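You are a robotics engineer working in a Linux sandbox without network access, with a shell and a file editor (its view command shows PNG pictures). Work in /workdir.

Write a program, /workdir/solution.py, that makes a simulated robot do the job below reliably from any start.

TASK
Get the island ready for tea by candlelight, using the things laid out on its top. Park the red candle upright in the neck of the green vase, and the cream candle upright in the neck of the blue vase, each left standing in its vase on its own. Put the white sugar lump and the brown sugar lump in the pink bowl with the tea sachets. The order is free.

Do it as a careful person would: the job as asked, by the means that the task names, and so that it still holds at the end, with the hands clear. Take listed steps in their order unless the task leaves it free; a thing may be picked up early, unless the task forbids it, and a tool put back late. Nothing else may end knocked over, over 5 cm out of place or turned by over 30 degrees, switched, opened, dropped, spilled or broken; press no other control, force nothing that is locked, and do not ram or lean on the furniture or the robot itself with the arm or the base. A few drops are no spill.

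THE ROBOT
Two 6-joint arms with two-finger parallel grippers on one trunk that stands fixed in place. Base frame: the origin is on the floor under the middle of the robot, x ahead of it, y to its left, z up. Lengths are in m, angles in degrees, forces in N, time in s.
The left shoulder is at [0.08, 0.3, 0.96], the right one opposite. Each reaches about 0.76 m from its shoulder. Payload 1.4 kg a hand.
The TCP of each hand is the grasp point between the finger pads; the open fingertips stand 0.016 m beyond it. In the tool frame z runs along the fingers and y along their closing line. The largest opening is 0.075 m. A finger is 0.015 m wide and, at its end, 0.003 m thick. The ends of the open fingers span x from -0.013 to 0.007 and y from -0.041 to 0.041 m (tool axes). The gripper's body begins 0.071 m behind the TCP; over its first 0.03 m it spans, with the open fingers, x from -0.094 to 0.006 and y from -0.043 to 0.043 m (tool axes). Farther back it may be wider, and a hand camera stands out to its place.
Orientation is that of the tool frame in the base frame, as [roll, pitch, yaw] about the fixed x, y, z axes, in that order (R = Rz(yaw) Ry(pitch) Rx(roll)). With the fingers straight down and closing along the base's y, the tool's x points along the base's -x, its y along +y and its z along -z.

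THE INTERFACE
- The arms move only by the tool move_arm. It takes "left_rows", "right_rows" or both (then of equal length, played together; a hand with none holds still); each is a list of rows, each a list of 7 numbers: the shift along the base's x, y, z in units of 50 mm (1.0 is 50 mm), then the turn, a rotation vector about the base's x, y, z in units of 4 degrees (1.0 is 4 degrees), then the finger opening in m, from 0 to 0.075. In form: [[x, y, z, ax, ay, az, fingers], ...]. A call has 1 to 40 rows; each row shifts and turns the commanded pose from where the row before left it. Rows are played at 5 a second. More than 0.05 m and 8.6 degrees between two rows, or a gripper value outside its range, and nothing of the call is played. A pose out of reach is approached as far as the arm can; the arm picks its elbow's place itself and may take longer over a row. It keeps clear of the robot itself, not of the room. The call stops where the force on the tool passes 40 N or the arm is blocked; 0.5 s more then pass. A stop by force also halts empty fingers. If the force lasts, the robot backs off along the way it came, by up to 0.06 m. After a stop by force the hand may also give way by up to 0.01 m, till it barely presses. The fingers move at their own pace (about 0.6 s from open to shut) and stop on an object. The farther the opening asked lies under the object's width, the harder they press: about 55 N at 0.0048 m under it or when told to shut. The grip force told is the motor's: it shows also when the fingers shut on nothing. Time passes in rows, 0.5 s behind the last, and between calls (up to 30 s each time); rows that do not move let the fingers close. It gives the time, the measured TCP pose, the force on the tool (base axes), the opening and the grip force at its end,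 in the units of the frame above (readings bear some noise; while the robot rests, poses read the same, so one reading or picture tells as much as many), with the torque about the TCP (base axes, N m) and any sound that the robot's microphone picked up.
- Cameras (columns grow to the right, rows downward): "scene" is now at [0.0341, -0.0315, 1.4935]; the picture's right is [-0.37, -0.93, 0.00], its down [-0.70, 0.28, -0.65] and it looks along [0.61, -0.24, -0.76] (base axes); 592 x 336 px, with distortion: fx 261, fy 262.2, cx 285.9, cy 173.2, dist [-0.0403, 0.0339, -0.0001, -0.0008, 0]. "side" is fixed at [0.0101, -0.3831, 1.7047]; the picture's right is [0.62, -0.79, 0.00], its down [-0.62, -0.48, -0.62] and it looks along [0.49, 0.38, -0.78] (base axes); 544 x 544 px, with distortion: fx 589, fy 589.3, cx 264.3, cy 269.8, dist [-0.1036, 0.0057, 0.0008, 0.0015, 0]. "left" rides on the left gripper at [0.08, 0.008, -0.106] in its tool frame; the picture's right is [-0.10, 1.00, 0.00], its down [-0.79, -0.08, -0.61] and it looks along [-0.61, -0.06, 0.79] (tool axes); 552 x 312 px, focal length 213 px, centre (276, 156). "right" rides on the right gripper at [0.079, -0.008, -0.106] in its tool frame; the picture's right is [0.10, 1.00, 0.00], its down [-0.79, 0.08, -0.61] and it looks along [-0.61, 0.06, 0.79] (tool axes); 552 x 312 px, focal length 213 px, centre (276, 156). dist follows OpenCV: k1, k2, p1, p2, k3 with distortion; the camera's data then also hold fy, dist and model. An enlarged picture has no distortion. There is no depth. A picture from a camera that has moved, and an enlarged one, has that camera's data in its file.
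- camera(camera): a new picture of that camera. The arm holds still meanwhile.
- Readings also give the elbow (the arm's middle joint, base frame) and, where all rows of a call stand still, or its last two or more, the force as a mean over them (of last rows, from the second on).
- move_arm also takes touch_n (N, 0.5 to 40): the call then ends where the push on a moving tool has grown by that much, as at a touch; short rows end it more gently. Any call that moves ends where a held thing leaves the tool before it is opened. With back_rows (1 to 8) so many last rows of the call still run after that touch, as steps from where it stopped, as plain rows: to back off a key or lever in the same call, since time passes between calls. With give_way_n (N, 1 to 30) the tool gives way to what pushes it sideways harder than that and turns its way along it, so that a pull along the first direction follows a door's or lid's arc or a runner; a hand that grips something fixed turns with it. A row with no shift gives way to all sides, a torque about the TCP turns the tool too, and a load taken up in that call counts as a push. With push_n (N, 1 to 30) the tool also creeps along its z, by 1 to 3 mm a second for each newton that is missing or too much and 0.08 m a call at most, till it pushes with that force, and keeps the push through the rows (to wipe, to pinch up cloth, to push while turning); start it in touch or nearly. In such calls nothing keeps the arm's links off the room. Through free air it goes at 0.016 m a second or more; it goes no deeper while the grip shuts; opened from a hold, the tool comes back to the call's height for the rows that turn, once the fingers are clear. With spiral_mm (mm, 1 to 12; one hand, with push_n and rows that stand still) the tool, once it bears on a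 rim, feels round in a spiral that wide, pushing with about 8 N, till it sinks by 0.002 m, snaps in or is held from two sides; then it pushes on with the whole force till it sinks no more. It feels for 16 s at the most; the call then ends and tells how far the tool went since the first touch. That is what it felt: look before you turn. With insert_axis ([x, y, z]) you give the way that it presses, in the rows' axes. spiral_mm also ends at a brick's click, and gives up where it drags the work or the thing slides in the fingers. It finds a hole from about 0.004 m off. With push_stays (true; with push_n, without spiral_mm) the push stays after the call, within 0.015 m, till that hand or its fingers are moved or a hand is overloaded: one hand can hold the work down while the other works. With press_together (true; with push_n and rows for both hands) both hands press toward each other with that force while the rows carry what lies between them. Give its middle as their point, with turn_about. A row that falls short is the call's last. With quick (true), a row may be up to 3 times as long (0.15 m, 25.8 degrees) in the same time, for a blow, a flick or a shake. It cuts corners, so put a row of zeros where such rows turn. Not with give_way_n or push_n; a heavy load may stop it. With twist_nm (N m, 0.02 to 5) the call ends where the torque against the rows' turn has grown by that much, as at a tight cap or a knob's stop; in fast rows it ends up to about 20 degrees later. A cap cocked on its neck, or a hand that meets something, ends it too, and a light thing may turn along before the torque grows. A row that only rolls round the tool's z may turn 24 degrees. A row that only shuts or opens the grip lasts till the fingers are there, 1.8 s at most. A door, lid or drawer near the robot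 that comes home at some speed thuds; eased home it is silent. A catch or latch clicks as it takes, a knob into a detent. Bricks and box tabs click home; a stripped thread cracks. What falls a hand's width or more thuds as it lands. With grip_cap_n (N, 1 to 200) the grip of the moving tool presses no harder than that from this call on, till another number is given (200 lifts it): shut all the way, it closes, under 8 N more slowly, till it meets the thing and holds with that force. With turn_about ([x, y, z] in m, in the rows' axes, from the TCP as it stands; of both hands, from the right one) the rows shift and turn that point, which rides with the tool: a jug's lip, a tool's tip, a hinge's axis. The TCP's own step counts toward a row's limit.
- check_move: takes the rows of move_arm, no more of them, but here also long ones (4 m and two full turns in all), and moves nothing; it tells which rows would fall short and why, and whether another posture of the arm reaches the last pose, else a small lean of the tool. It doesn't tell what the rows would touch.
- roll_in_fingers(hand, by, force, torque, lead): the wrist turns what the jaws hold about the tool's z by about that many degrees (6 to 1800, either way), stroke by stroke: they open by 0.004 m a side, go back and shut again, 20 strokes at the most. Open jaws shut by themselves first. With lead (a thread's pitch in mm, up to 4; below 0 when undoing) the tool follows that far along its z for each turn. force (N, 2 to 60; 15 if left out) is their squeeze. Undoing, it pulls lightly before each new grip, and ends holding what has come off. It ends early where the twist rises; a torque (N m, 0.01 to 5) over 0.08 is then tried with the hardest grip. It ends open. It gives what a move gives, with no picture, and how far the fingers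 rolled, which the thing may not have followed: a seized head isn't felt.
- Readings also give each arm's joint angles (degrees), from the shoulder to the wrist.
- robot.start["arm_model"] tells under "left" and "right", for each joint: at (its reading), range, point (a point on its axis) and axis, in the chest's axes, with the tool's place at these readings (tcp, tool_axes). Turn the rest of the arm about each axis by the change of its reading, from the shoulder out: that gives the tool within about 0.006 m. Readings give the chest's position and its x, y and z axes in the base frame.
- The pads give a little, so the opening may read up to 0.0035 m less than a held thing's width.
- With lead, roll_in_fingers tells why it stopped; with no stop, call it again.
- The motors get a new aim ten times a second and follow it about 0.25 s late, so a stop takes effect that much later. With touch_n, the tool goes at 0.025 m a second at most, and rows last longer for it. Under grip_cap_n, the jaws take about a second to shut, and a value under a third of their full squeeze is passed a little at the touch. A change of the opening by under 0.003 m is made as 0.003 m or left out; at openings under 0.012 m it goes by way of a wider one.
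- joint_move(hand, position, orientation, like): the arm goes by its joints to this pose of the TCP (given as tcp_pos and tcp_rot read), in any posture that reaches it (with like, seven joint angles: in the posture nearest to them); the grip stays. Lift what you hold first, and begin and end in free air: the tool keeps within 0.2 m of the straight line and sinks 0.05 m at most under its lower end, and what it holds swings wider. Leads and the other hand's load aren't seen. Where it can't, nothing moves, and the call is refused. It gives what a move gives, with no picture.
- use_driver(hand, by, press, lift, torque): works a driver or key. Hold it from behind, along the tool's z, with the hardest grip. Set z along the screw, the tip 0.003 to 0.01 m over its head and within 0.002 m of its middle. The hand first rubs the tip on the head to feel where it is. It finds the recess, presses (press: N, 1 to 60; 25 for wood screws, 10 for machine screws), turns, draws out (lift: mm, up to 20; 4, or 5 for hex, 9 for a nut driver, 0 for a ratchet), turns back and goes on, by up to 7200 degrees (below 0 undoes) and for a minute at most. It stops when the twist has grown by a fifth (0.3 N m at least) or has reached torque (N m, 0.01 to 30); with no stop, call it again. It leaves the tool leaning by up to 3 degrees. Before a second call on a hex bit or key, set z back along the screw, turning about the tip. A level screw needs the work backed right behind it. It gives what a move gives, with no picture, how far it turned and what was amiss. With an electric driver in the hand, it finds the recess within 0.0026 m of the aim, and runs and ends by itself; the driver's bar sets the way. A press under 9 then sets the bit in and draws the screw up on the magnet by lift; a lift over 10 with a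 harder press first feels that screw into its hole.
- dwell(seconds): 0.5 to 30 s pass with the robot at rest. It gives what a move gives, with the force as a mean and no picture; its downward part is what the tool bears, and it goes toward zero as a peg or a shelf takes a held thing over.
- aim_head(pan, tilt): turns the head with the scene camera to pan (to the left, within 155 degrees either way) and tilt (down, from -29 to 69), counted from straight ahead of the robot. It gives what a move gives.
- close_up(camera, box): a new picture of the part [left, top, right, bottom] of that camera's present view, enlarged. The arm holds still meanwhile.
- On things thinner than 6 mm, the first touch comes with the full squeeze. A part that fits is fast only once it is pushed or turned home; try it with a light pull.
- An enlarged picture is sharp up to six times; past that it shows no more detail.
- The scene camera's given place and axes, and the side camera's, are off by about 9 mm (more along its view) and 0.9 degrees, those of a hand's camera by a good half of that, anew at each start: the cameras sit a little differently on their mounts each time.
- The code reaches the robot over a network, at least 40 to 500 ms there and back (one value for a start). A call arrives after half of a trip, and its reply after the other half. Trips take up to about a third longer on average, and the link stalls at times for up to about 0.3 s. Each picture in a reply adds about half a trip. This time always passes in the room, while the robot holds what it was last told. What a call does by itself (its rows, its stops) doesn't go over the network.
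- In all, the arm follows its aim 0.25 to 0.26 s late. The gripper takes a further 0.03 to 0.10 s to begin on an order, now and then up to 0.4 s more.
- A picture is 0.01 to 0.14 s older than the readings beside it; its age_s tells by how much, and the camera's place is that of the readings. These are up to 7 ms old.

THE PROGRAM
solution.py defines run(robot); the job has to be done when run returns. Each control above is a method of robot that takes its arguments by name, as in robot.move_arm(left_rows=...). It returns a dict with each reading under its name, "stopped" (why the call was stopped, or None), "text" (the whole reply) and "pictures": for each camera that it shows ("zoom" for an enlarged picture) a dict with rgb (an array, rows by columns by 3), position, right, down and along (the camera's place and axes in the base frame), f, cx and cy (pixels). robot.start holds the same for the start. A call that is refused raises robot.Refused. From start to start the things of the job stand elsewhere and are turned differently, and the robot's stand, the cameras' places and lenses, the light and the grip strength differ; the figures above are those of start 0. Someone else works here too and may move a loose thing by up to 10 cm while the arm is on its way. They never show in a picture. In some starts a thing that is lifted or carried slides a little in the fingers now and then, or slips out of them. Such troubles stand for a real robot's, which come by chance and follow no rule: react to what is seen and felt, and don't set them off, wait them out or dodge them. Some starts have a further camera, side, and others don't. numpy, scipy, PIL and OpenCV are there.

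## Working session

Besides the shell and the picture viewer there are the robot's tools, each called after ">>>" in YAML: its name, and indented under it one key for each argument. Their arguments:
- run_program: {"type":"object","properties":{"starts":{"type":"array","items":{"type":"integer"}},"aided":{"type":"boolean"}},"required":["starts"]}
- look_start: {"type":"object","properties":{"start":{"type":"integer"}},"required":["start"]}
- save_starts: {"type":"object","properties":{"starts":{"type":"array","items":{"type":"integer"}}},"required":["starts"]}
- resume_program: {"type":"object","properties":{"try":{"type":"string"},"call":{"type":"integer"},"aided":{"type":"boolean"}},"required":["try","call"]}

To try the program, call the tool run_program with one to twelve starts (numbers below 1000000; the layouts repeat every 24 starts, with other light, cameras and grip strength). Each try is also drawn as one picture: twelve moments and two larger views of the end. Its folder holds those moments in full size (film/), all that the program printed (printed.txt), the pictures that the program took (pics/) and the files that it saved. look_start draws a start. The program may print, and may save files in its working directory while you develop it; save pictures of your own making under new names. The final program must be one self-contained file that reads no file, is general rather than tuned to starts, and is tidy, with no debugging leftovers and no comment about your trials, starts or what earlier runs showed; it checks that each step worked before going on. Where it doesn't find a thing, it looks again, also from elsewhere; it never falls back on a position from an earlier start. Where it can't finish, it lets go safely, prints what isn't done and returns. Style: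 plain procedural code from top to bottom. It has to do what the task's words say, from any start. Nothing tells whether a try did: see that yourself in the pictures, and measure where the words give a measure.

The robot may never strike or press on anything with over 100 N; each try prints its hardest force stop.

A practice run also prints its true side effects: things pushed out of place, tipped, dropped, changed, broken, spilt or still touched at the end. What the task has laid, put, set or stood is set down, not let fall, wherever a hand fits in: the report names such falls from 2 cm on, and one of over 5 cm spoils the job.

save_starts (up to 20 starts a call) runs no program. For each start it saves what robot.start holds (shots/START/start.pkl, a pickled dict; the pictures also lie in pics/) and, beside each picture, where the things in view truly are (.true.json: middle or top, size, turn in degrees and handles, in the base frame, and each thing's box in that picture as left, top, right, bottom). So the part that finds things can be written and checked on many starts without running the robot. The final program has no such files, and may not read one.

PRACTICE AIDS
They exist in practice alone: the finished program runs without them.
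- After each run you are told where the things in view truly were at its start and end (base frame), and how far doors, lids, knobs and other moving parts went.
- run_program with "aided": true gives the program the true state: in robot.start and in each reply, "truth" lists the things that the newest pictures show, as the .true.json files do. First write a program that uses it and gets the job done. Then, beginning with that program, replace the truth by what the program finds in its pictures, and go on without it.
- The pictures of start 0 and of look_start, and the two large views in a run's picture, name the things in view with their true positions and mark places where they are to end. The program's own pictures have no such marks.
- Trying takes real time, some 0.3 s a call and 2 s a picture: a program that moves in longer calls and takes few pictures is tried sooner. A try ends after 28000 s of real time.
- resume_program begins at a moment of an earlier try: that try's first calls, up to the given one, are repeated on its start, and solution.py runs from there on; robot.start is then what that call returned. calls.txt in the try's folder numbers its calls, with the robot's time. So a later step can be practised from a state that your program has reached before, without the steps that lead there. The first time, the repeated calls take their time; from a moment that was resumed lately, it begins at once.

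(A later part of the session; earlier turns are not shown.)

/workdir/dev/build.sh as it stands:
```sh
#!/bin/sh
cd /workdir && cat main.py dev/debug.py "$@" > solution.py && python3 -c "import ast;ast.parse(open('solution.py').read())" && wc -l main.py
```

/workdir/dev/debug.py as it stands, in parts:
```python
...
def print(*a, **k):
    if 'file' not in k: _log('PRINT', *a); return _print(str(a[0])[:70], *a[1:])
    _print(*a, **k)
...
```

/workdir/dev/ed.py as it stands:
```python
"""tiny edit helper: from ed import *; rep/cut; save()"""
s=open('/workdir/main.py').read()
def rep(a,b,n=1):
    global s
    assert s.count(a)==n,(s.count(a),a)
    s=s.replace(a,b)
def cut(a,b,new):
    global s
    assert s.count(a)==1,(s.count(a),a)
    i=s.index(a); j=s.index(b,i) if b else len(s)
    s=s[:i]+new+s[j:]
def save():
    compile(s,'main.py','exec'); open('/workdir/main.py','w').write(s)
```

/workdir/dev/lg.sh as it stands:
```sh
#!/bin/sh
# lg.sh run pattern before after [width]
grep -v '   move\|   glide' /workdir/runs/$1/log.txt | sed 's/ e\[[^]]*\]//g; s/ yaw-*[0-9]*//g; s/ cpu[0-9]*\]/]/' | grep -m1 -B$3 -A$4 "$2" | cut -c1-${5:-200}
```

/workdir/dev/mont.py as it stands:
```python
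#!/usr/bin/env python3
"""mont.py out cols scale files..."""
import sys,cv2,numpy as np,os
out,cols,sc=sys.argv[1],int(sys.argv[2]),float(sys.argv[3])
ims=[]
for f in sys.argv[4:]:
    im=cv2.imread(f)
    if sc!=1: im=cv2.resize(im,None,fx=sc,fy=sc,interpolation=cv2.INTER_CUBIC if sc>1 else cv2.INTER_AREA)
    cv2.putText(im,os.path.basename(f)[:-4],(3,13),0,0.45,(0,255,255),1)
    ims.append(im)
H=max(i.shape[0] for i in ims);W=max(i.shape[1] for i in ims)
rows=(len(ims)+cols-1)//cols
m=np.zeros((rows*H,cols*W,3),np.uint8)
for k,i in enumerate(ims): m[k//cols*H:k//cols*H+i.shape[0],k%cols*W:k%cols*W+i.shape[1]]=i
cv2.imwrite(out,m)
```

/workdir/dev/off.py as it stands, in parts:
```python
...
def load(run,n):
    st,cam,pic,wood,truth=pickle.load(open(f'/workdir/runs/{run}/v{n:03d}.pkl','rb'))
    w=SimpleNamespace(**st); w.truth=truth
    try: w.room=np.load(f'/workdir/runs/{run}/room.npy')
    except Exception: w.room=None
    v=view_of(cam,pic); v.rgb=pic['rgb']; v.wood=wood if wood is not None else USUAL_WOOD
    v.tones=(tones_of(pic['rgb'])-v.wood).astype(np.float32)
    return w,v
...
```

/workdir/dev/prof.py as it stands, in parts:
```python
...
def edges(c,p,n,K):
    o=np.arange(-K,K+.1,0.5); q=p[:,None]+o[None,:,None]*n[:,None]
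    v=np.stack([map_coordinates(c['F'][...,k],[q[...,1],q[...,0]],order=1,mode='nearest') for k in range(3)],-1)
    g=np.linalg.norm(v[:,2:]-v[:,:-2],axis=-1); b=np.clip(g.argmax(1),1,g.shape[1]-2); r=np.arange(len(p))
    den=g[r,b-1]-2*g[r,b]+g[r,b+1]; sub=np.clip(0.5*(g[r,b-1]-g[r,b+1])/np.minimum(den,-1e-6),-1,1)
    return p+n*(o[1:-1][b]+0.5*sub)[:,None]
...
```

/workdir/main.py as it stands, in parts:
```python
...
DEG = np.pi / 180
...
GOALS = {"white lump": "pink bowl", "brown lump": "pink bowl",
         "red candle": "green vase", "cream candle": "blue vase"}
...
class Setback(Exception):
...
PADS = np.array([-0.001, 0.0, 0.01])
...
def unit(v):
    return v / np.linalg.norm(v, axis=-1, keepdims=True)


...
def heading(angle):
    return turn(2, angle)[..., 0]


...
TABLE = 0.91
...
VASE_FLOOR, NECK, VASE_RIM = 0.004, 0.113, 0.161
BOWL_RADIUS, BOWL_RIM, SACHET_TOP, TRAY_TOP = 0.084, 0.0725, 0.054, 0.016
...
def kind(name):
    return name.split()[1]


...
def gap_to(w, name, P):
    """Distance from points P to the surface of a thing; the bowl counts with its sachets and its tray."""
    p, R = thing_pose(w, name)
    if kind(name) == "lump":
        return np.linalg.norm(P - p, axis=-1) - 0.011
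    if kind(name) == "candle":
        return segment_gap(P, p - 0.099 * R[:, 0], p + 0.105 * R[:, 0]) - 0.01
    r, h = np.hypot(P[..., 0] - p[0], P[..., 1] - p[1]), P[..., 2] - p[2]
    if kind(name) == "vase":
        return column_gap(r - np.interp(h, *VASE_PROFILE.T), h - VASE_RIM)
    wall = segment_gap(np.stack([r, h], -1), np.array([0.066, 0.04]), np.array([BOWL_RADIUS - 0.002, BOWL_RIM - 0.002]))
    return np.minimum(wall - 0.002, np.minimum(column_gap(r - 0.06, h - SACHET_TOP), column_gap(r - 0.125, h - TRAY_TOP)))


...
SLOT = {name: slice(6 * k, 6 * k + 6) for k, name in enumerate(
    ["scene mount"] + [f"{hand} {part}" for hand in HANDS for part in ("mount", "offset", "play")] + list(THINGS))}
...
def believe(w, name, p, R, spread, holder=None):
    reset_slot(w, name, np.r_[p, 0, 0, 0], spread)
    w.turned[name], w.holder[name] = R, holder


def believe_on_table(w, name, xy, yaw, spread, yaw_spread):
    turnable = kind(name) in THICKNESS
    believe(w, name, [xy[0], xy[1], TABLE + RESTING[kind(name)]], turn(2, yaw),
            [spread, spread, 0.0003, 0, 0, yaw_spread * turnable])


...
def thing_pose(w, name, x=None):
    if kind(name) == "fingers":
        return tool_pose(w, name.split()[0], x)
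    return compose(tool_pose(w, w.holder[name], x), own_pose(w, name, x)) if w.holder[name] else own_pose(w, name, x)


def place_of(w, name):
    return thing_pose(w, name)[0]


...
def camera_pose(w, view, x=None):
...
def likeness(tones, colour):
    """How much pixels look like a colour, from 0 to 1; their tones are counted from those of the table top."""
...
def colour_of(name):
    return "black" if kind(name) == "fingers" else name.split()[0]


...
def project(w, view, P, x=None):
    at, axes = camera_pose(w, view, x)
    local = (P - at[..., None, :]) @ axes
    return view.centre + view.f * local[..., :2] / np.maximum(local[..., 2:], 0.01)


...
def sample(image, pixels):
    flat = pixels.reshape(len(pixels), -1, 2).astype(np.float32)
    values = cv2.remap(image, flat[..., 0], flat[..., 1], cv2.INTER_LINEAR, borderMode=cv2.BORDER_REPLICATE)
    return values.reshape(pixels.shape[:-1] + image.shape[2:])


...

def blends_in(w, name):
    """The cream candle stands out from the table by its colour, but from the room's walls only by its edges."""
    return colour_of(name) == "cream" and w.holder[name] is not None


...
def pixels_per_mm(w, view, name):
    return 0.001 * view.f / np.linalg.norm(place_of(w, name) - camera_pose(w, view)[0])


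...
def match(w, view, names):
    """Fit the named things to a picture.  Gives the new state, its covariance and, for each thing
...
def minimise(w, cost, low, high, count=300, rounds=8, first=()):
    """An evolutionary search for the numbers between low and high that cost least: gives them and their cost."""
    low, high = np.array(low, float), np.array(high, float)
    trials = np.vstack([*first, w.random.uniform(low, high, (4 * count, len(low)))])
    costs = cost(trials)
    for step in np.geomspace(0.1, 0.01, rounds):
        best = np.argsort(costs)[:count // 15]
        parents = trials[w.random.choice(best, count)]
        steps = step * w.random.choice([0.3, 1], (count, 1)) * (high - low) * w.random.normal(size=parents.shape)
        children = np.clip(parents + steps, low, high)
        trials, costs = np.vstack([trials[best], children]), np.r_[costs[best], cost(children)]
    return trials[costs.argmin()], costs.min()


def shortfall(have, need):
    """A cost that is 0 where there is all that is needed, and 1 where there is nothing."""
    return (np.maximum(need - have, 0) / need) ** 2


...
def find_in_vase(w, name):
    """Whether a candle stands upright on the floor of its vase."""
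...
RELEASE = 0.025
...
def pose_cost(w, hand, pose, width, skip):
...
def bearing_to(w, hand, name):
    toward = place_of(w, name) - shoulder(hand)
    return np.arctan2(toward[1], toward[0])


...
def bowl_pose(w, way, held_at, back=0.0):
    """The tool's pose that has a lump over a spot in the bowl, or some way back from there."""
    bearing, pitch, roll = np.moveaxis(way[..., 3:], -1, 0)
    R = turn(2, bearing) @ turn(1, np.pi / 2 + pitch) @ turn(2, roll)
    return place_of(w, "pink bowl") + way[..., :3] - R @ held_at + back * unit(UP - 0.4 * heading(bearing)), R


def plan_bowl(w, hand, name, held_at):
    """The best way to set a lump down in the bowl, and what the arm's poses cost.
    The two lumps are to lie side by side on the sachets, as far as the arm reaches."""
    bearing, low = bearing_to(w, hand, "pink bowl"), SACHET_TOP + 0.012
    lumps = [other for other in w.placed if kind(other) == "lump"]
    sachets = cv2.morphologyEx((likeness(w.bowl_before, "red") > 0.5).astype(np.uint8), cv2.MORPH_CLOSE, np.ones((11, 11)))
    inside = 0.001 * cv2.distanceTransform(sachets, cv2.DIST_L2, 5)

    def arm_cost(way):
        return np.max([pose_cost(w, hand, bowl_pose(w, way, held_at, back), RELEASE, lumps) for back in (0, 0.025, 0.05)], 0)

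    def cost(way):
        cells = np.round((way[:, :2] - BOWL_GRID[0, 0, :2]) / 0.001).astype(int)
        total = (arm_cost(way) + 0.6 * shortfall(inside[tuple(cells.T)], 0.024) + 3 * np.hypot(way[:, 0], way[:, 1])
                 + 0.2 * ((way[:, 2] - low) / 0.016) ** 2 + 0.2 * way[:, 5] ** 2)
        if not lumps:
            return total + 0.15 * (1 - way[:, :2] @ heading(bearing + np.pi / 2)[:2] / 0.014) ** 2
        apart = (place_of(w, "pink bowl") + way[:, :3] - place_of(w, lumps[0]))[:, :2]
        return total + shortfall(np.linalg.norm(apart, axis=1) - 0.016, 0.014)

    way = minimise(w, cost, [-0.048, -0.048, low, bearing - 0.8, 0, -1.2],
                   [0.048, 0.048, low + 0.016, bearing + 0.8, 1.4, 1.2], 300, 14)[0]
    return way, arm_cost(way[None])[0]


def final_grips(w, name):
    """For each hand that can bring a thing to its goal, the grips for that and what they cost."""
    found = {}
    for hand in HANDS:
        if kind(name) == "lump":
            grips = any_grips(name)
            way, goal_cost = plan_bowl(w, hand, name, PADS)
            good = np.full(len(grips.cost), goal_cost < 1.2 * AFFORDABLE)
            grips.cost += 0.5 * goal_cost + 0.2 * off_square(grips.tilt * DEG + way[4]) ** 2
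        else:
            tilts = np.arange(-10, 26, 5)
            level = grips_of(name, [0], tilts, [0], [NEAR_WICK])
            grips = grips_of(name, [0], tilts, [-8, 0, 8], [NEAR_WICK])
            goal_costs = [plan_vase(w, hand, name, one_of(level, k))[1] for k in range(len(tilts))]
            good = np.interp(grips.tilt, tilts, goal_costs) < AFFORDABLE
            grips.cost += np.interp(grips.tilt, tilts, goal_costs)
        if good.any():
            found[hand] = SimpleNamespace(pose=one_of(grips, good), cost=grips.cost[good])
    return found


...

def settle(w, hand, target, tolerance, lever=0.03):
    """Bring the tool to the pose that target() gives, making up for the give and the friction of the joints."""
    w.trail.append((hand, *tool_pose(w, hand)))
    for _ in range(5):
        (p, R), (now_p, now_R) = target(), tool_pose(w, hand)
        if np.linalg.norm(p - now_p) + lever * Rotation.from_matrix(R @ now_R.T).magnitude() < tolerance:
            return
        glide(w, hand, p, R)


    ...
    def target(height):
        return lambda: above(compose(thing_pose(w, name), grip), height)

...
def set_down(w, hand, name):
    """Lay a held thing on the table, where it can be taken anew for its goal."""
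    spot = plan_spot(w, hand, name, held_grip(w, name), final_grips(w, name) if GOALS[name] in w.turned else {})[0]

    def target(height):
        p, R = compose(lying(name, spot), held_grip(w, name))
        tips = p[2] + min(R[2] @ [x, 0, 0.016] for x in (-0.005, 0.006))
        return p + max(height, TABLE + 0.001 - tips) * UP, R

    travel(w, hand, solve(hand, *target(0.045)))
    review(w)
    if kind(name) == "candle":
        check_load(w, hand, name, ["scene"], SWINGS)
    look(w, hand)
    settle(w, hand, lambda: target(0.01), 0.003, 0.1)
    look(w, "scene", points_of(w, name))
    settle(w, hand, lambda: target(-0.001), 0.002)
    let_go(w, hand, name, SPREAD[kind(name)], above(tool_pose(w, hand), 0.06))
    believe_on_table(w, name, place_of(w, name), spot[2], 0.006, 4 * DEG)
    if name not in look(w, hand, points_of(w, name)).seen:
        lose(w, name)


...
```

View /tmp/v/a.png

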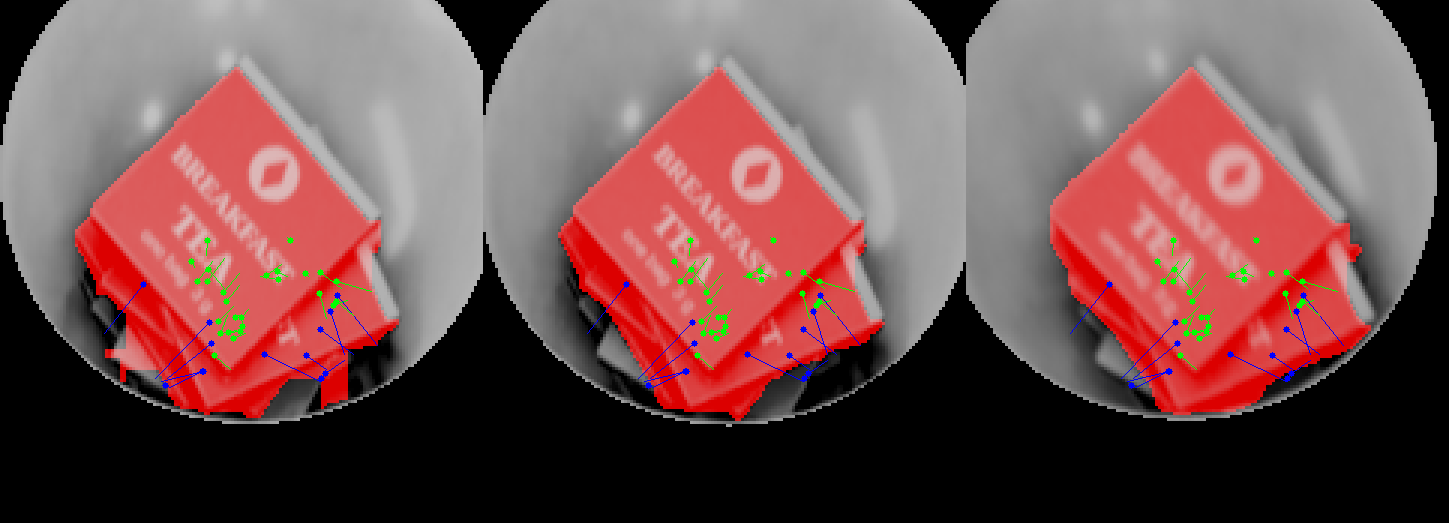

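```bash
cd /workdir/dev && cat > front.py <<'E'
from off import *
np.set_printoptions(precision=2,suppress=True,linewidth=220)
for r,hand in (('012_start28','right'),('012_start28','left'),('012_start44','right'),('012_start44','left'),('012_start37','left')):
    w,v=load(r,29); b=bearing_to(w,hand,'pink bowl')
    print(r,hand,place_of(w,'pink bowl')*1000,np.degrees(b))
    for zmax in (0.074,0.082):
      print(' z<',zmax)
      for x in (0,-8,-16,-24,-32):
        row=[]
        for y in (16,0,-16):
            def cost(u):
                way=np.c_[np.full(len(u),x/1000),np.full(len(u),y/1000),u]
                return np.max([pose_cost(w,hand,bowl_pose(w,way,PADS,back),RELEASE,[]) for back in (0,0.025,0.05)],0)
            u,c=minimise(w,cost,[0.066,b-0.8,0,-1.2],[zmax,b+0.8,1.4,1.2],100,10)
            row.append(f'{c:.2f} (p{np.degrees(u[2]):.0f} r{np.degrees(u[3]):4.0f})')
        print('  x',x,*row)
E
python front.py
```

```text
012_start28 right [ 771.46 -105.51  910.08] 15.289118627586193
 z< 0.074
  x 0 0.80 (p16 r -25) 0.42 (p17 r -17) 0.27 (p18 r -13)
  x -8 0.43 (p18 r  18) 0.15 (p19 r -14) 0.20 (p20 r  17)
  x -16 0.17 (p20 r  -9) 0.17 (p21 r  -5) 0.05 (p22 r  -4)
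  x -24 0.15 (p21 r   8) 0.10 (p22 r  -0) 0.02 (p24 r   0)
  x -32 0.23 (p22 r   4) 0.03 (p24 r   1) 0.02 (p26 r  -0)
 z< 0.082
  x 0 0.36 (p15 r -27) 0.36 (p17 r -18) 0.14 (p18 r  30)
  x -8 0.13 (p17 r  20) 0.02 (p18 r -16) 0.00 (p19 r -14)
  x -16 0.09 (p21 r  38) 0.00 (p20 r -11) 0.00 (p21 r  -7)
  x -24 0.00 (p22 r  22) 0.00 (p22 r  -6) 0.00 (p23 r  -4)
  x -32 0.00 (p23 r  15) 0.00 (p24 r  18) 0.00 (p25 r  -5)
012_start28 left [ 771.46 -105.51  910.08] -29.682001886057336
 z< 0.074
  x 0 10.92 (p0 r  69) 16.83 (p0 r  69) 24.22 (p0 r -69)
  x -8 6.93 (p0 r -69) 11.66 (p0 r  69) 18.07 (p0 r -69)
  x -16 4.49 (p0 r -69) 7.38 (p0 r  69) 12.36 (p0 r -69)
  x -24 3.72 (p0 r  69) 4.59 (p0 r -69) 8.14 (p0 r -69)
  x -32 2.59 (p0 r  54) 3.42 (p0 r -69) 4.90 (p0 r -69)
 z< 0.082
  x 0 10.92 (p0 r -69) 16.73 (p0 r -69) 24.22 (p0 r  69)
  x -8 6.89 (p0 r  69) 11.70 (p0 r -69) 17.72 (p0 r  69)
  x -16 4.60 (p0 r -69) 7.44 (p0 r -69) 12.36 (p0 r -69)
  x -24 3.66 (p0 r -69) 4.58 (p0 r -69) 8.11 (p0 r -69)
  x -32 2.03 (p1 r -67) 3.49 (p0 r  69) 4.90 (p0 r -69)
012_start44 right [767.08 -54.24 910.16] 19.16584104399885
 z< 0.074
  x 0 1.19 (p12 r -30) 0.84 (p14 r -19) 0.81 (p15 r -18)
  x -8 0.89 (p14 r -16) 0.54 (p16 r -15) 0.80 (p18 r  -9)
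  x -16 0.65 (p17 r -12) 0.29 (p18 r -13) 0.19 (p19 r -12)
  x -24 0.31 (p18 r  -8) 0.18 (p20 r  -6) 0.41 (p20 r  17)
  x -32 0.32 (p20 r  -1) 0.35 (p22 r  18) 0.07 (p23 r  -1)
 z< 0.082
  x 0 0.84 (p11 r -30) 0.48 (p12 r -23) 0.57 (p14 r -27)
  x -8 0.39 (p14 r -27) 0.28 (p15 r -18) 0.12 (p15 r -19)
  x -16 0.13 (p16 r -21) 0.16 (p17 r -15) 0.25 (p19 r -10)
  x -24 0.06 (p18 r -14) 0.00 (p19 r -14) 0.05 (p20 r  21)
  x -32 0.03 (p20 r  19) 0.03 (p20 r  17) 0.01 (p22 r  -2)
012_start44 left [767.08 -54.24 910.16] -26.610584831102102
 z< 0.074
  x 0 2.77 (p0 r -49) 3.21 (p0 r -68) 4.45 (p0 r -69)
  x -8 2.65 (p1 r  57) 2.19 (p2 r -59) 3.09 (p0 r -69)
  x -16 2.01 (p1 r  43) 2.18 (p3 r -25) 2.07 (p5 r  65)
  x -24 1.71 (p2 r -51) 1.95 (p0 r  57) 2.05 (p7 r  57)
  x -32 1.75 (p6 r  69) 1.92 (p11 r  61) 2.01 (p0 r  69)
 z< 0.082
  x 0 2.60 (p0 r  60) 3.22 (p0 r -69) 4.37 (p0 r  69)
  x -8 2.04 (p3 r  47) 2.03 (p1 r -58) 3.11 (p0 r  69)
  x -16 2.07 (p5 r  15) 2.12 (p0 r  51) 2.02 (p0 r  35)
  x -24 1.82 (p0 r  63) 2.01 (p0 r -65) 2.06 (p1 r  41)
  x -32 1.41 (p8 r -26) 1.25 (p6 r  25) 1.77 (p3 r  47)
012_start37 left [819.41 250.25 910.15] -3.7480484887363317
 z< 0.074
  x 0 1.35 (p9 r  23) 1.38 (p9 r  24) 1.70 (p8 r  53)
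  x -8 1.46 (p13 r  14) 1.23 (p12 r  15) 1.46 (p12 r  14)
  x -16 0.66 (p15 r  15) 1.01 (p13 r  15) 1.08 (p14 r -20)
  x -24 0.56 (p17 r -13) 0.73 (p17 r -10) 0.58 (p16 r  10)
  x -32 0.54 (p19 r   5) 0.35 (p19 r   2) 0.41 (p19 r  -1)
 z< 0.082
  x 0 0.90 (p8 r  23) 0.99 (p8 r  26) 1.18 (p8 r  34)
  x -8 0.47 (p11 r  21) 0.58 (p11 r  21) 0.72 (p10 r  22)
  x -16 0.18 (p14 r  21) 0.23 (p14 r  20) 0.39 (p13 r -26)
  x -24 0.27 (p16 r -22) 0.29 (p15 r -22) 0.30 (p15 r  12)
  x -32 0.09 (p18 r  16) 0.13 (p17 r  14) 0.21 (p18 r   6)
```

```bash
cd /workdir/dev && cp ../main.py main_012.py && python - <<'E'
from ed import *
cut('def plan_bowl(','def final_grips(','''def plan_bowl(w, hand, name, held_at):
    """The best way to set a lump down in the bowl, and what the arm's poses cost.
    The two lumps are to lie side by side on the sachets, as near to the middle as the arm reaches."""
    bearing, low = bearing_to(w, hand, "pink bowl"), SACHET_TOP + 0.012
    lumps = [other for other in w.placed if kind(other) == "lump"]
    aside = heading(bearing + np.pi / 2)[:2]

    def arm_cost(way):
        return np.max([pose_cost(w, hand, bowl_pose(w, way, held_at, back), RELEASE, lumps) for back in (0, 0.025, 0.05)], 0)

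    def cost(way):
        arm = arm_cost(way)
        total = (arm + 3 * np.maximum(arm - 0.4, 0) + (np.hypot(way[:, 0], way[:, 1]) / 0.032) ** 2
                 + 0.12 * ((way[:, 2] - low) / 0.016) ** 2 + 0.2 * way[:, 5] ** 2)
        if not lumps:
            return total + shortfall(way[:, :2] @ aside, 0.014)
        apart = (place_of(w, "pink bowl") + way[:, :3] - place_of(w, lumps[0]))[:, :2]
        return total + shortfall(np.linalg.norm(apart, axis=1) - 0.016, 0.01)

    way = minimise(w, cost, [-0.048, -0.048, low, bearing - 0.6, 0, -0.8],
                   [0.048, 0.048, low + 0.016, bearing + 0.6, 1.2, 0.8], 300, 20)[0]
    return way, arm_cost(way[None])[0]


''')
save()
E
cat > pb.py <<'E'
from off import *
import time
np.set_printoptions(precision=0,suppress=True,linewidth=220)
for r,hand in (('012_start28','right'),('012_start44','right'),('012_start37','left'),('011_start19','left')):
    w,v=load(r,29); print(r)
    for seed in range(4):
        w.random=np.random.default_rng(seed); w.placed=set(); t=time.time()
        a,c=plan_bowl(w,hand,'white lump',PADS)
        believe(w,'white lump',place_of(w,'pink bowl')+np.r_[a[:2],0.062],np.eye(3),[0.001]*6); w.placed={'white lump'}
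        b,d=plan_bowl(w,hand,'brown lump',PADS)
        print('  ',a[:3]*1000,np.degrees(a[3:]),f'{c:.2f} |',b[:3]*1000,np.degrees(b[3:]),f'{d:.2f} t{time.time()-t:.1f}')
        believe_on_table(w,'white lump',[0.4,0.3],0,0.001,0.01)
E
python pb.py
python - <<'E'
from ed import *
rep('''        parents = trials[w.random.choice(best, count)]
        steps = step * w.random.choice([0.3, 1], (count, 1)) * (high - low) * w.random.normal(size=parents.shape)
        children = np.clip(parents + steps, low, high)
''','''        parents, one, other = trials[w.random.choice(best, (3, count))]
        steps = step * w.random.choice([0.1, 0.3, 1], (count, 1)) * (high - low) * w.random.normal(size=parents.shape)
        children = np.clip(parents + steps + w.random.choice([0, 0.7], (count, 1)) * (one - other), low, high)
''')
save()
E
python pb.py
```

```text
012_start28
   [-12.   9.  78.] [ 16.  19. -17.] 0.04 | [ -2. -14.  81.] [ 16.  17. -14.] 0.06 t0.6
   [-11.   9.  79.] [ 19.  19. -18.] 0.04 | [ -4. -14.  79.] [ 16.  18. -14.] 0.07 t0.6
   [-11.   9.  79.] [ 19.  19. -18.] 0.03 | [ -3. -14.  81.] [ 15.  18. -14.] 0.06 t0.6
   [-11.   9.  79.] [ 17.  19. -18.] 0.04 | [ -3. -14.  81.] [ 16.  18. -14.] 0.06 t0.6
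012_start44
   [-14.   8.  82.] [ 21.  16. -20.] 0.07 | [ -8. -16.  81.] [ 12.  15. -19.] 0.13 t0.6
   [-14.   8.  82.] [11. 16. 25.] 0.15 | [ -7. -15.  82.] [ 13.  15. -19.] 0.14 t0.6
   [-14.   7.  79.] [ 21.  16. -18.] 0.16 | [ -7. -16.  82.] [ 13.  15. -19.] 0.13 t0.6
   [-14.   8.  82.] [ 21.  16. -20.] 0.07 | [ -6. -16.  82.] [ 13.  15. -19.] 0.15 t0.6
012_start37
   [-16.  13.  82.] [-9. 14. 21.] 0.18 | [-17. -12.  82.] [  9.  14. -26.] 0.40 t0.6
   [-16.  13.  82.] [-9. 14. 21.] 0.19 | [-16. -12.  82.] [  8.  14. -27.] 0.36 t0.6
   [-15.  13.  82.] [-8. 14. 21.] 0.20 | [-14. -12.  82.] [-13.  13.  21.] 0.31 t0.6
   [-16.  13.  82.] [-8. 14. 21.] 0.19 | [-13. -12.  82.] [-12.  12.  21.] 0.31 t0.6
011_start19
   [-1. 12. 75.] [ 2. 25.  0.] 0.00 | [  1. -13.  75.] [ 6. 26. -0.] 0.00 t0.6
   [-1. 12. 75.] [-9. 24.  0.] 0.01 | [  1. -13.  75.] [-1. 26.  0.] 0.01 t0.6
   [-1. 12. 75.] [-4. 25. -0.] 0.00 | [  0. -13.  75.] [ 2. 26.  0.] 0.00 t0.6
   [-1. 12. 75.] [ 2. 25.  0.] 0.00 | [  1. -13.  75.] [-0. 26. -0.] 0.00 t0.6
012_start28
   [-11.   9.  79.] [ 17.  19. -18.] 0.04 | [ -6. -15.  80.] [ 6. 19. 24.] 0.05 t0.6
   [-12.   9.  78.] [ 18.  19. -16.] 0.04 | [ -1. -14.  82.] [ 16.  17. -14.] 0.07 t0.6
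   [-12.   9.  78.] [ 17.  19. -17.] 0.04 | [ -3. -14.  80.] [ 15.  18. -14.] 0.07 t0.6
   [-12.   9.  78.] [ 17.  19. -17.] 0.04 | [ -4. -15.  78.] [ 16.  19. -14.] 0.07 t0.6
012_start44
   [-14.   8.  82.] [ 21.  16. -20.] 0.07 | [ -7. -16.  82.] [ 12.  15. -19.] 0.12 t0.6
   [-14.   7.  82.] [ 21.  16. -20.] 0.07 | [ -8. -16.  82.] [ 2. 16. 26.] 0.15 t0.6
   [-14.   8.  82.] [ 21.  16. -20.] 0.07 | [ -8. -16.  82.] [ 2. 16. 25.] 0.15 t0.6
   [-14.   8.  82.] [ 21.  16. -20.] 0.08 | [ -7. -16.  82.] [ 12.  15. -19.] 0.13 t0.6
012_start37
   [-18.  14.  82.] [ -4.  14. -22.] 0.36 | [-22. -12.  82.] [-0. 15.  9.] 0.39 t0.6
   [-16.  13.  82.] [-9. 14. 21.] 0.19 | [-13. -12.  82.] [-12.  12.  21.] 0.32 t0.6
   [-17.  13.  82.] [ -4.  14. -23.] 0.39 | [-13. -12.  82.] [-12.  13.  21.] 0.31 t0.6
   [-16.  13.  82.] [-9. 14. 21.] 0.19 | [-14. -12.  82.] [-14.  12.  21.] 0.33 t0.6
011_start19
   [-1. 12. 75.] [ 3. 25. -0.] 0.00 | [  1. -13.  75.] [-0. 26. -0.] 0.00 t0.6
   [-1. 12. 76.] [ 2. 26.  0.] 0.00 | [  1. -13.  75.] [ 3. 26. -0.] 0.00 t0.6
   [-1. 12. 75.] [-3. 25. -0.] 0.00 | [  0. -13.  75.] [ 1. 26. -0.] 0.00 t0.6
   [-1. 12. 75.] [ 1. 25.  0.] 0.00 | [  0. -13.  75.] [ 0. 26. -0.] 0.00 t0.6
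```

```bash
cd /workdir/dev && python - <<'E'
from ed import *
rep('''        parents, one, other = trials[w.random.choice(best, (3, count))]
        steps = step * w.random.choice([0.1, 0.3, 1], (count, 1)) * (high - low) * w.random.normal(size=parents.shape)
        children = np.clip(parents + steps + w.random.choice([0, 0.7], (count, 1)) * (one - other), low, high)
''','''        parents = trials[w.random.choice(best, count)]
        steps = step * w.random.choice([0.3, 1], (count, 1)) * (high - low) * w.random.normal(size=parents.shape)
        children = np.clip(parents + steps, low, high)
''')
rep('''    return colour_of(name) == "cream" and w.holder[name] is not None
''','''    return colour_of(name) == "cream" and place_of(w, name)[2] > TABLE + 0.025
''')
save()
E
cat > vs.py <<'E'
"""find_in_vase on saved pictures: is the answer right?"""
from off import *
import glob,re,copy
for pre in sys.argv[1:]:
  for d in sorted(glob.glob(f'../runs/{pre}*')):
    r=d.split('/')[-1]; L=open(d+'/log.txt').read().splitlines(); out=[]
    for name in ('cream candle','red candle'):
      cases=[]
      for i,l in enumerate(L):
        if f'AT GOAL {name}' in l:
            n=[int(m.group(1)) for x in L[:i] if (m:=re.search(r'\] v(\d+) scene',x))][-1]; cases.append(n)
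      first=[int(m.group(1)) for x in L if (m:=re.search(r'\] v(\d+) scene',x))]
      cases+=[n for n in first if n>=29][:1]
      for n in cases:
        w,v=load(r,n); M.take_picture=lambda *a,**k:v
        T=w.truth['things'] if isinstance(w.truth,dict) else w.truth
        if GOALS[name] not in w.turned: continue
        there=any(t['name']=='dinner candle' and 'centre' in t and t['centre'][2]>1 and np.linalg.norm(np.array(t['centre'][:2])-place_of(w,GOALS[name])[:2])<0.04 for t in T)
        qs=[]; mm=M.match
        def spy(w,view,names):
            a=mm(w,view,names)
            if name in a[2]: qs.append(round(float(a[2][name]),2))
            return a
        M.match=spy; ok=M.find_in_vase(w,name); M.match=mm
        out.append(f"{name[0]} v{n} {'IN' if there else 'empty'} {'' if ok==there else 'WRONG'} {qs}")
    print(r[:3]+r[9:],' | '.join(out))
E
python vs.py 011 012
```

```text
01110 c v118 IN  [0.98] | c v29 empty WRONG [0.42, 0.41, 0.19, 0.24, 0.78] | r v85 IN  [0.98] | r v29 empty  [0.0, 0.0, 0.0, 0.0, 0.0]
01113 c v29 empty  [0.28, 0.36, 0.23, 0.17, 0.3] | r v109 IN  [0.96] | r v29 empty  [0.0, 0.0, 0.0, 0.0, 0.0]
01119 c v61 IN  [1.0] | c v29 empty WRONG [0.52, 0.83] | r v116 IN  [1.0] | r v29 empty  [0.0, 0.0, 0.0, 0.0, 0.0]
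01121 c v87 IN  [1.0] | c v29 empty WRONG [0.76] | r v120 IN  [1.0] | r v29 empty  [0.0, 0.0, 0.0, 0.0, 0.0]
01122 c v115 IN  [1.0] | c v29 empty WRONG [0.35, 0.31, 0.19, 0.24, 0.64] | r v85 IN  [0.96] | r v29 empty  [0.0, 0.0, 0.0, 0.0, 0.0]
0113 c v131 IN  [1.0] | c v29 empty WRONG [0.33, 0.38, 0.12, 0.29, 0.68] | r v63 empty  [0.0, 0.02, 0.0, 0.0, 0.0] | r v98 IN  [0.96] | r v29 empty  [0.0, 0.0, 0.0, 0.0, 0.0]
0115 c v122 IN  [1.0] | c v29 empty WRONG [0.38, 0.3, 0.17, 0.3, 0.86] | r v89 IN  [0.92] | r v29 empty  [0.0, 0.0, 0.0, 0.0, 0.0]
0119 c v118 IN  [1.0] | c v29 empty WRONG [0.26, 0.33, 0.18, 0.28, 0.94] | r v85 IN  [0.98] | r v29 empty  [0.0, 0.0, 0.0, 0.0, 0.0]
01226 c v132 IN  [0.87] | c v29 empty  [0.32, 0.31, 0.23, 0.2, 0.26] | r v90 IN  [0.98] | r v29 empty  [0.0, 0.0, 0.0, 0.0, 0.0]
01228 c v143 IN  [0.98] | c v29 empty WRONG [0.24, 0.41, 0.18, 0.26, 0.86] | r v79 empty  [0.0, 0.0, 0.0, 0.0, 0.0] | r v105 IN  [1.0] | r v29 empty  [0.0, 0.0, 0.0, 0.0, 0.0]
01230 c v35 empty WRONG [0.4, 0.44, 0.27, 0.23, 0.59] | c v137 IN  [0.98] | c v29 empty WRONG [0.24, 0.3, 0.19, 0.29, 0.69] | r v99 IN  [0.98] | r v29 empty  [0.0, 0.0, 0.0, 0.0, 0.0]
01231 c v127 IN  [0.98] | c v29 empty WRONG [0.44, 0.34, 0.21, 0.23, 0.73] | r v89 IN  [0.93] | r v29 empty  [0.0, 0.0, 0.0, 0.0, 0.0]
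01237 c v137 IN  [0.94] | c v29 empty  [0.32, 0.43, 0.23, 0.2, 0.41] | r v91 IN  [0.98] | r v29 empty  [0.0, 0.0, 0.0, 0.0, 0.0]
01239 c v152 IN  [0.98] | c v29 empty WRONG [0.3, 0.34, 0.18, 0.31, 0.88] | r v114 IN  [0.98] | r v29 empty  [0.0, 0.0, 0.0, 0.0, 0.0]
01244 c v100 IN  [1.0] | c v29 empty WRONG [0.41, 0.34, 0.2, 0.21, 0.72] | r v60 empty  [0.0, 0.0, 0.0, 0.0, 0.0] | r v138 IN  [0.98] | r v29 empty  [0.0, 0.0, 0.0, 0.0, 0.0]
01247 c v132 IN  [1.0] | c v29 empty WRONG [0.32, 0.32, 0.18, 0.26, 0.76] | r v92 empty  [0.0, 0.0, 0.0, 0.0, 0.0] | r v170 IN  [0.92] | r v29 empty  [0.0, 0.0, 0.0, 0.0, 0.0]
```

```bash
cd /workdir/dev && cat > vs2.py <<'E'
from off import *
import glob,re,copy
np.set_printoptions(precision=2)
for pre in sys.argv[1:]:
  for d in sorted(glob.glob(f'../runs/{pre}*')):
    r=d.split('/')[-1]; L=open(d+'/log.txt').read().splitlines(); out=[]
    for name in ('cream candle',):
      cases=[]
      for i,l in enumerate(L):
        if f'AT GOAL {name}' in l:
            n=[int(m.group(1)) for x in L[:i] if (m:=re.search(r'\] v(\d+) scene',x))][-1]; cases.append(n)
      first=[int(m.group(1)) for x in L if (m:=re.search(r'\] v(\d+) scene',x))]
      cases+=[n for n in first if n>=29][:1]
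      for n in cases:
        w,v=load(r,n); M.take_picture=lambda *a,**k:v
        if not M.find_in_vase(w,name): continue
        p,R=thing_pose(w,name)
        hs=np.array([-0.015,-0.0075,0,0.0075,0.015])+VASE_RIM+TABLE
        P=p+R[:,0]*((hs-p[2])/R[2,0])[:,None]
        eye=camera_pose(w,v)[0]; P=P+0.008*unit((eye-P)*[1,1,0])
        t=sample(v.tones,project(w,v,P)[:,None])[:,0]
        print(r,n,'light',t[:,2],'a',t[:,0],'b',t[:,1],likeness(t,'cream'))
E
python vs2.py 011 012
```

```text
011_start10 118 light [-1.17 -0.61  0.17  0.31  0.37] a [-0.11 -0.15 -0.19 -0.18 -0.17] b [0.05 0.08 0.1  0.09 0.09] [0.  0.  0.8 1.  1. ]
011_start10 29 light [-0.23 -0.27 -0.26 -2.58 -2.44] a [-0.42 -0.42 -0.39 -0.32 -0.33] b [0.39 0.4  0.33 0.44 0.52] [0. 0. 0. 0. 0.]
011_start19 61 light [-0.94 -0.72  0.1   0.34  0.35] a [-0.32 -0.16 -0.19 -0.19 -0.19] b [0.26 0.03 0.09 0.09 0.08] [0.   0.   0.62 1.   1.  ]
011_start19 29 light [-0.35 -0.28 -2.47 -2.43 -2.01] a [-0.44 -0.43 -0.27 -0.29 -0.55] b [0.43 0.39 0.35 0.45 0.59] [0. 0. 0. 0. 0.]
011_start21 87 light [-1.23 -0.77  0.09  0.29  0.35] a [-0.23 -0.16 -0.19 -0.19 -0.19] b [0.13 0.05 0.09 0.09 0.08] [0.   0.   0.59 1.   1.  ]
011_start21 29 light [-0.32 -2.41 -2.54 -2.24 -1.73] a [-0.44 -0.32 -0.32 -0.49 -0.68] b [0.42 0.42 0.32 0.57 0.52] [0. 0. 0. 0. 0.]
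011_start22 115 light [-0.87 -0.59  0.16  0.35  0.4 ] a [-0.19 -0.15 -0.19 -0.19 -0.19] b [0.15 0.08 0.11 0.1  0.09] [0.   0.   0.79 1.   1.  ]
011_start22 29 light [-0.25 -0.24 -0.5  -2.59 -2.25] a [-0.42 -0.43 -0.42 -0.29 -0.46] b [0.41 0.4  0.35 0.49 0.56] [0. 0. 0. 0. 0.]
011_start3 131 light [-1.1  -0.68  0.11  0.3   0.38] a [-0.14 -0.15 -0.19 -0.19 -0.18] b [0.07 0.06 0.09 0.09 0.08] [0.   0.   0.64 1.   1.  ]
011_start3 29 light [-0.26 -0.22 -0.75 -2.63 -2.24] a [-0.44 -0.44 -0.42 -0.23 -0.51] b [0.42 0.41 0.38 0.41 0.46] [0. 0. 0. 0. 0.]
011_start5 122 light [-1.12 -0.73 -0.14  0.26  0.37] a [-0.09 -0.13 -0.18 -0.19 -0.19] b [-0.03  0.03  0.09  0.1   0.09] [0.   0.   0.03 1.   1.  ]
011_start5 29 light [-0.26 -0.26 -0.29 -0.93 -2.5 ] a [-0.43 -0.42 -0.42 -0.44 -0.33] b [0.41 0.41 0.41 0.4  0.31] [0. 0. 0. 0. 0.]
011_start9 118 light [-1.15 -0.59  0.15  0.3   0.34] a [-0.11 -0.15 -0.18 -0.18 -0.17] b [0.07 0.07 0.08 0.08 0.07] [0.   0.   0.76 1.   1.  ]
011_start9 29 light [-0.18 -0.19 -0.19 -0.42 -2.56] a [-0.41 -0.4  -0.4  -0.38 -0.35] b [0.38 0.38 0.37 0.32 0.46] [0. 0. 0. 0. 0.]
012_start26 132 light [-0.19 -0.73  0.05  0.37  0.46] a [-0.46 -0.11 -0.2  -0.21 -0.21] b [0.43 0.04 0.12 0.11 0.11] [0.   0.   0.51 1.   1.  ]
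012_start28 143 light [-1.2  -0.69 -0.03  0.28  0.37] a [-0.07 -0.14 -0.19 -0.19 -0.19] b [-0.03  0.04  0.1   0.1   0.09] [0.  0.  0.3 1.  1. ]
012_start28 29 light [-0.22 -0.24 -0.24 -0.22 -2.11] a [-0.44 -0.43 -0.43 -0.42 -0.42] b [0.4  0.41 0.41 0.38 0.56] [0. 0. 0. 0. 0.]
012_start30 35 light [-0.18 -0.13 -0.17 -0.14 -1.93] a [-0.45 -0.45 -0.46 -0.45 -0.57] b [0.44 0.43 0.43 0.41 0.59] [0. 0. 0. 0. 0.]
012_start30 137 light [-1.28 -0.75 -0.19  0.21  0.33] a [-0.11 -0.13 -0.19 -0.19 -0.19] b [-0.01  0.06  0.09  0.09  0.08] [0.   0.   0.   0.89 1.  ]
012_start30 29 light [-0.29 -0.28 -0.4  -2.51 -2.41] a [-0.44 -0.43 -0.42 -0.27 -0.51] b [0.44 0.43 0.38 0.51 0.53] [0. 0. 0. 0. 0.]
012_start31 127 light [-0.82 -0.61  0.16  0.32  0.39] a [-0.22 -0.14 -0.18 -0.18 -0.18] b [0.19 0.06 0.09 0.09 0.08] [0.   0.   0.78 1.   1.  ]
012_start31 29 light [-0.25 -0.24 -0.26 -2.47 -2.3 ] a [-0.43 -0.42 -0.41 -0.37 -0.43] b [0.41 0.41 0.37 0.5  0.49] [0. 0. 0. 0. 0.]
012_start37 137 light [-0.11 -0.7   0.07  0.35  0.4 ] a [-0.45 -0.13 -0.2  -0.19 -0.19] b [0.4  0.04 0.11 0.1  0.09] [0.   0.   0.54 1.   1.  ]
012_start39 152 light [-1.13 -0.64  0.13  0.34  0.42] a [-0.15 -0.18 -0.21 -0.2  -0.2 ] b [0.05 0.06 0.11 0.11 0.1 ] [0.   0.   0.71 1.   1.  ]
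012_start39 29 light [-0.29 -0.28 -0.26 -0.58 -2.48] a [-0.44 -0.45 -0.45 -0.42 -0.35] b [0.42 0.42 0.42 0.36 0.39] [0. 0. 0. 0. 0.]
012_start44 100 light [-1.12 -0.73  0.1   0.34  0.39] a [-0.11 -0.15 -0.2  -0.19 -0.19] b [0.   0.06 0.1  0.1  0.09] [0.   0.   0.64 1.   1.  ]
012_start44 29 light [-0.25 -0.26 -0.22 -2.45 -2.32] a [-0.43 -0.42 -0.41 -0.33 -0.43] b [0.4  0.41 0.36 0.42 0.5 ] [0. 0. 0. 0. 0.]
012_start47 132 light [-1.08 -0.58  0.2   0.39  0.42] a [-0.08 -0.15 -0.2  -0.2  -0.2 ] b [0.03 0.08 0.11 0.1  0.1 ] [0.   0.   0.88 1.   1.  ]
012_start47 29 light [-0.29 -0.28 -0.22 -1.14 -2.1 ] a [-0.43 -0.44 -0.44 -0.51 -0.57] b [0.42 0.42 0.4  0.46 0.59] [0. 0. 0. 0. 0.]
```

```bash
cd /workdir/dev && python - <<'E'
from ed import *
rep('''            p, R = thing_pose(w, name)
            if R[2, 0] > np.cos(15 * DEG) and np.linalg.norm(p - neck) < 0.018:
                return True
''','''            p, R = thing_pose(w, name)
            in_mouth = sample(view.tones, project(w, view, p + np.array([[0.055], [0.06]]) * R[:, 0]))
            upright = R[2, 0] > np.cos(15 * DEG) and np.linalg.norm(p - neck) < 0.018
            if upright and likeness(in_mouth, colour_of(name)).max() > 0.5:
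                return True
''')
rep('''def blends_in(w, name):
    """The cream candle stands out from the table by its colour, but from the room's walls only by its edges."""
    return colour_of(name) == "cream" and place_of(w, name)[2] > TABLE + 0.025
''','''def blends_in(w, view, name):
    """Whether a pale thing may show by its edges alone: against the room's walls, or in the shade of a hand."""
    if colour_of(name) == "white":
        return view.camera != "scene"
    return colour_of(name) == "cream" and place_of(w, name)[2] > TABLE + 0.025
''')
rep('blends_in(w, name)','blends_in(w, view, name)',3)
save()
E
python vs.py 011 012 | grep -c WRONG
cat > wl.py <<'E'
from off import *
import glob,re
name=sys.argv[1]; T=[];F=[]
rng=np.random.default_rng(0)
for pre in sys.argv[2:]:
  for d in sorted(glob.glob(f'../runs/{pre}*')):
    r=d.split('/')[-1]
    for l in open(d+'/log.txt'):
        m=re.search(r'\] v(\d+) (left|right) f(\d+) .*'+name,l)
        if m and int(m.group(3))>300:
            w,v=load(r,int(m.group(1)))
            if name not in w.turned or w.holder[name] or name in w.placed: continue
            x,cov,q=match(w,v,[name]); 
            if name not in q: continue
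            T.append((round(float(q[name]),2),r,m.group(1),((x-w.x)[SLOT[name]][:2]*1000).round(1).tolist()))
            x0=w.x.copy()
            for k in range(3):
                w.x=x0.copy(); w.x[SLOT[name]][:2]+=0.025*heading(rng.uniform(0,7))[:2]
                F.append((round(float(match(w,v,[name])[2].get(name,0)),2),r,m.group(1)))
T.sort();F.sort()
print(len(T),T[:8]); print(np.percentile([t[0] for t in T],[10,50])); print(F[-8:])
E
python wl.py "white lump" 011 012;  python wl.py "brown lump" 011 012
```

```text
0
69 [(0.71, '011_start19', '34', [0.0, -0.0]), (0.79, '012_start39', '50', [-0.0, 0.1]), (0.82, '012_start47', '50', [-0.0, 0.0]), (0.83, '012_start39', '34', [0.0, 0.1]), (0.83, '012_start47', '66', [0.0, -0.1]), (0.84, '012_start39', '42', [-0.1, -0.0]), (0.84, '012_start47', '34', [0.0, -0.0]), (0.84, '012_start47', '42', [-0.0, -0.0])]
[0.84 0.96]
[(0.68, '011_start3', '34'), (0.69, '012_start47', '65'), (0.71, '012_start47', '65'), (0.72, '011_start10', '33'), (0.72, '011_start10', '33'), (0.72, '012_start30', '42'), (0.88, '011_start9', '33'), (0.97, '012_start47', '33')]
52 [(0.67, '011_start19', '66', [0.0, 0.1]), (0.72, '011_start19', '67', [0.0, 0.0]), (0.72, '012_start28', '44', [-0.2, 0.1]), (0.74, '011_start13', '44', [-0.0, 0.1]), (0.74, '011_start13', '45', [-0.0, 0.1]), (0.74, '012_start26', '45', [-0.0, 0.0]), (0.74, '012_start26', '46', [0.0, -0.0]), (0.74, '012_start37', '46', [-0.0, 0.1])]
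[0.74  0.965]
[(0.34, '012_start30', '54'), (0.41, '011_start21', '45'), (0.59, '012_start47', '77'), (0.67, '011_start19', '71'), (0.68, '011_start19', '71'), (0.8, '012_start47', '77'), (0.85, '011_start21', '46'), (1.0, '011_start19', '71')]
```

```bash
cd /workdir/dev && python - <<'E'
s=open('wl.py').read()
s=s.replace("F.append((round(float(match(w,v,[name])[2].get(name,0)),2),r,m.group(1)))","""y,_,qq=match(w,v,[name]); px=[project(w,v,thing_pose(w,name,z)[0][None],z)[0] for z in (x,y)]
                F.append((round(float(qq.get(name,0)),2),r[:3]+r[9:],m.group(1),int(np.linalg.norm(px[0]-px[1])/pixels_per_mm(w,v,name)),px[1].round().tolist()))""").replace("print(F[-8:])","print(len(F),[f for f in F if f[3]>5][-8:])")
open('wl.py','w').write(s)
E
python wl.py "white lump" 011 012;  python wl.py "brown lump" 011 012
```

```text
69 [(0.71, '011_start19', '34', [0.0, -0.0]), (0.79, '012_start39', '50', [-0.0, 0.1]), (0.82, '012_start47', '50', [-0.0, 0.0]), (0.83, '012_start39', '34', [0.0, 0.1]), (0.83, '012_start47', '66', [0.0, -0.1]), (0.84, '012_start39', '42', [-0.1, -0.0]), (0.84, '012_start47', '34', [0.0, -0.0]), (0.84, '012_start47', '42', [-0.0, -0.0])]
[0.84 0.96]
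207 [(0.44, '0113', '34', 16, [189.0, 89.0]), (0.45, '01122', '34', 18, [207.0, 8.0]), (0.45, '01247', '34', 20, [339.0, 123.0]), (0.47, '01247', '66', 29, [154.0, 109.0]), (0.48, '01230', '43', 20, [338.0, 118.0]), (0.48, '01237', '34', 19, [267.0, -22.0]), (0.58, '01110', '34', 18, [198.0, 13.0]), (0.68, '0113', '34', 20, [326.0, 129.0])]
52 [(0.67, '011_start19', '66', [0.0, 0.1]), (0.72, '011_start19', '67', [0.0, 0.0]), (0.72, '012_start28', '44', [-0.2, 0.1]), (0.74, '011_start13', '44', [-0.0, 0.1]), (0.74, '011_start13', '45', [-0.0, 0.1]), (0.74, '012_start26', '45', [-0.0, 0.0]), (0.74, '012_start26', '46', [0.0, -0.0]), (0.74, '012_start37', '46', [-0.0, 0.1])]
[0.74  0.965]
156 [(0.03, '01228', '45', 25, [343.0, 115.0]), (0.03, '01247', '76', 18, [325.0, 15.0]), (0.05, '01121', '44', 17, [287.0, 11.0]), (0.06, '0115', '44', 15, [266.0, 3.0]), (0.08, '01119', '66', 16, [338.0, 70.0]), (0.14, '01121', '45', 6, [297.0, 49.0]), (0.17, '01119', '67', 12, [332.0, 75.0]), (0.34, '01230', '54', 9, [287.0, 19.0])]
```

```bash
cd /workdir/dev && python - <<'E'
from ed import *
rep('def settle(w, hand, target, tolerance, lever=0.03):','def settle(w, hand, target, tolerance, lever=0.03, tries=5):')
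rep('''    for _ in range(5):
        (p, R), (now_p''','''    for _ in range(tries):
        (p, R), (now_p''')
rep('settle(w, hand, lambda: target(-0.001), 0.002)','settle(w, hand, lambda: target(-0.001), 0.003, tries=2)')
save()
E
cd .. && sh dev/build.sh; sh dev/lg.sh 012_start44 "v19 " 0 2 400 | grep -o "MISSED.*"; python dev/mont.py /tmp/v/a.png 2 1.3 runs/012_start44/v019_left.jpg runs/012_start44/v020_left.jpg runs/012_start37/v123_*.jpg runs/012_start26/v114_*.jpg
```

```text
1511 main.py
MISSED brown lump 0.30
MISSED brown lump 0.00
```

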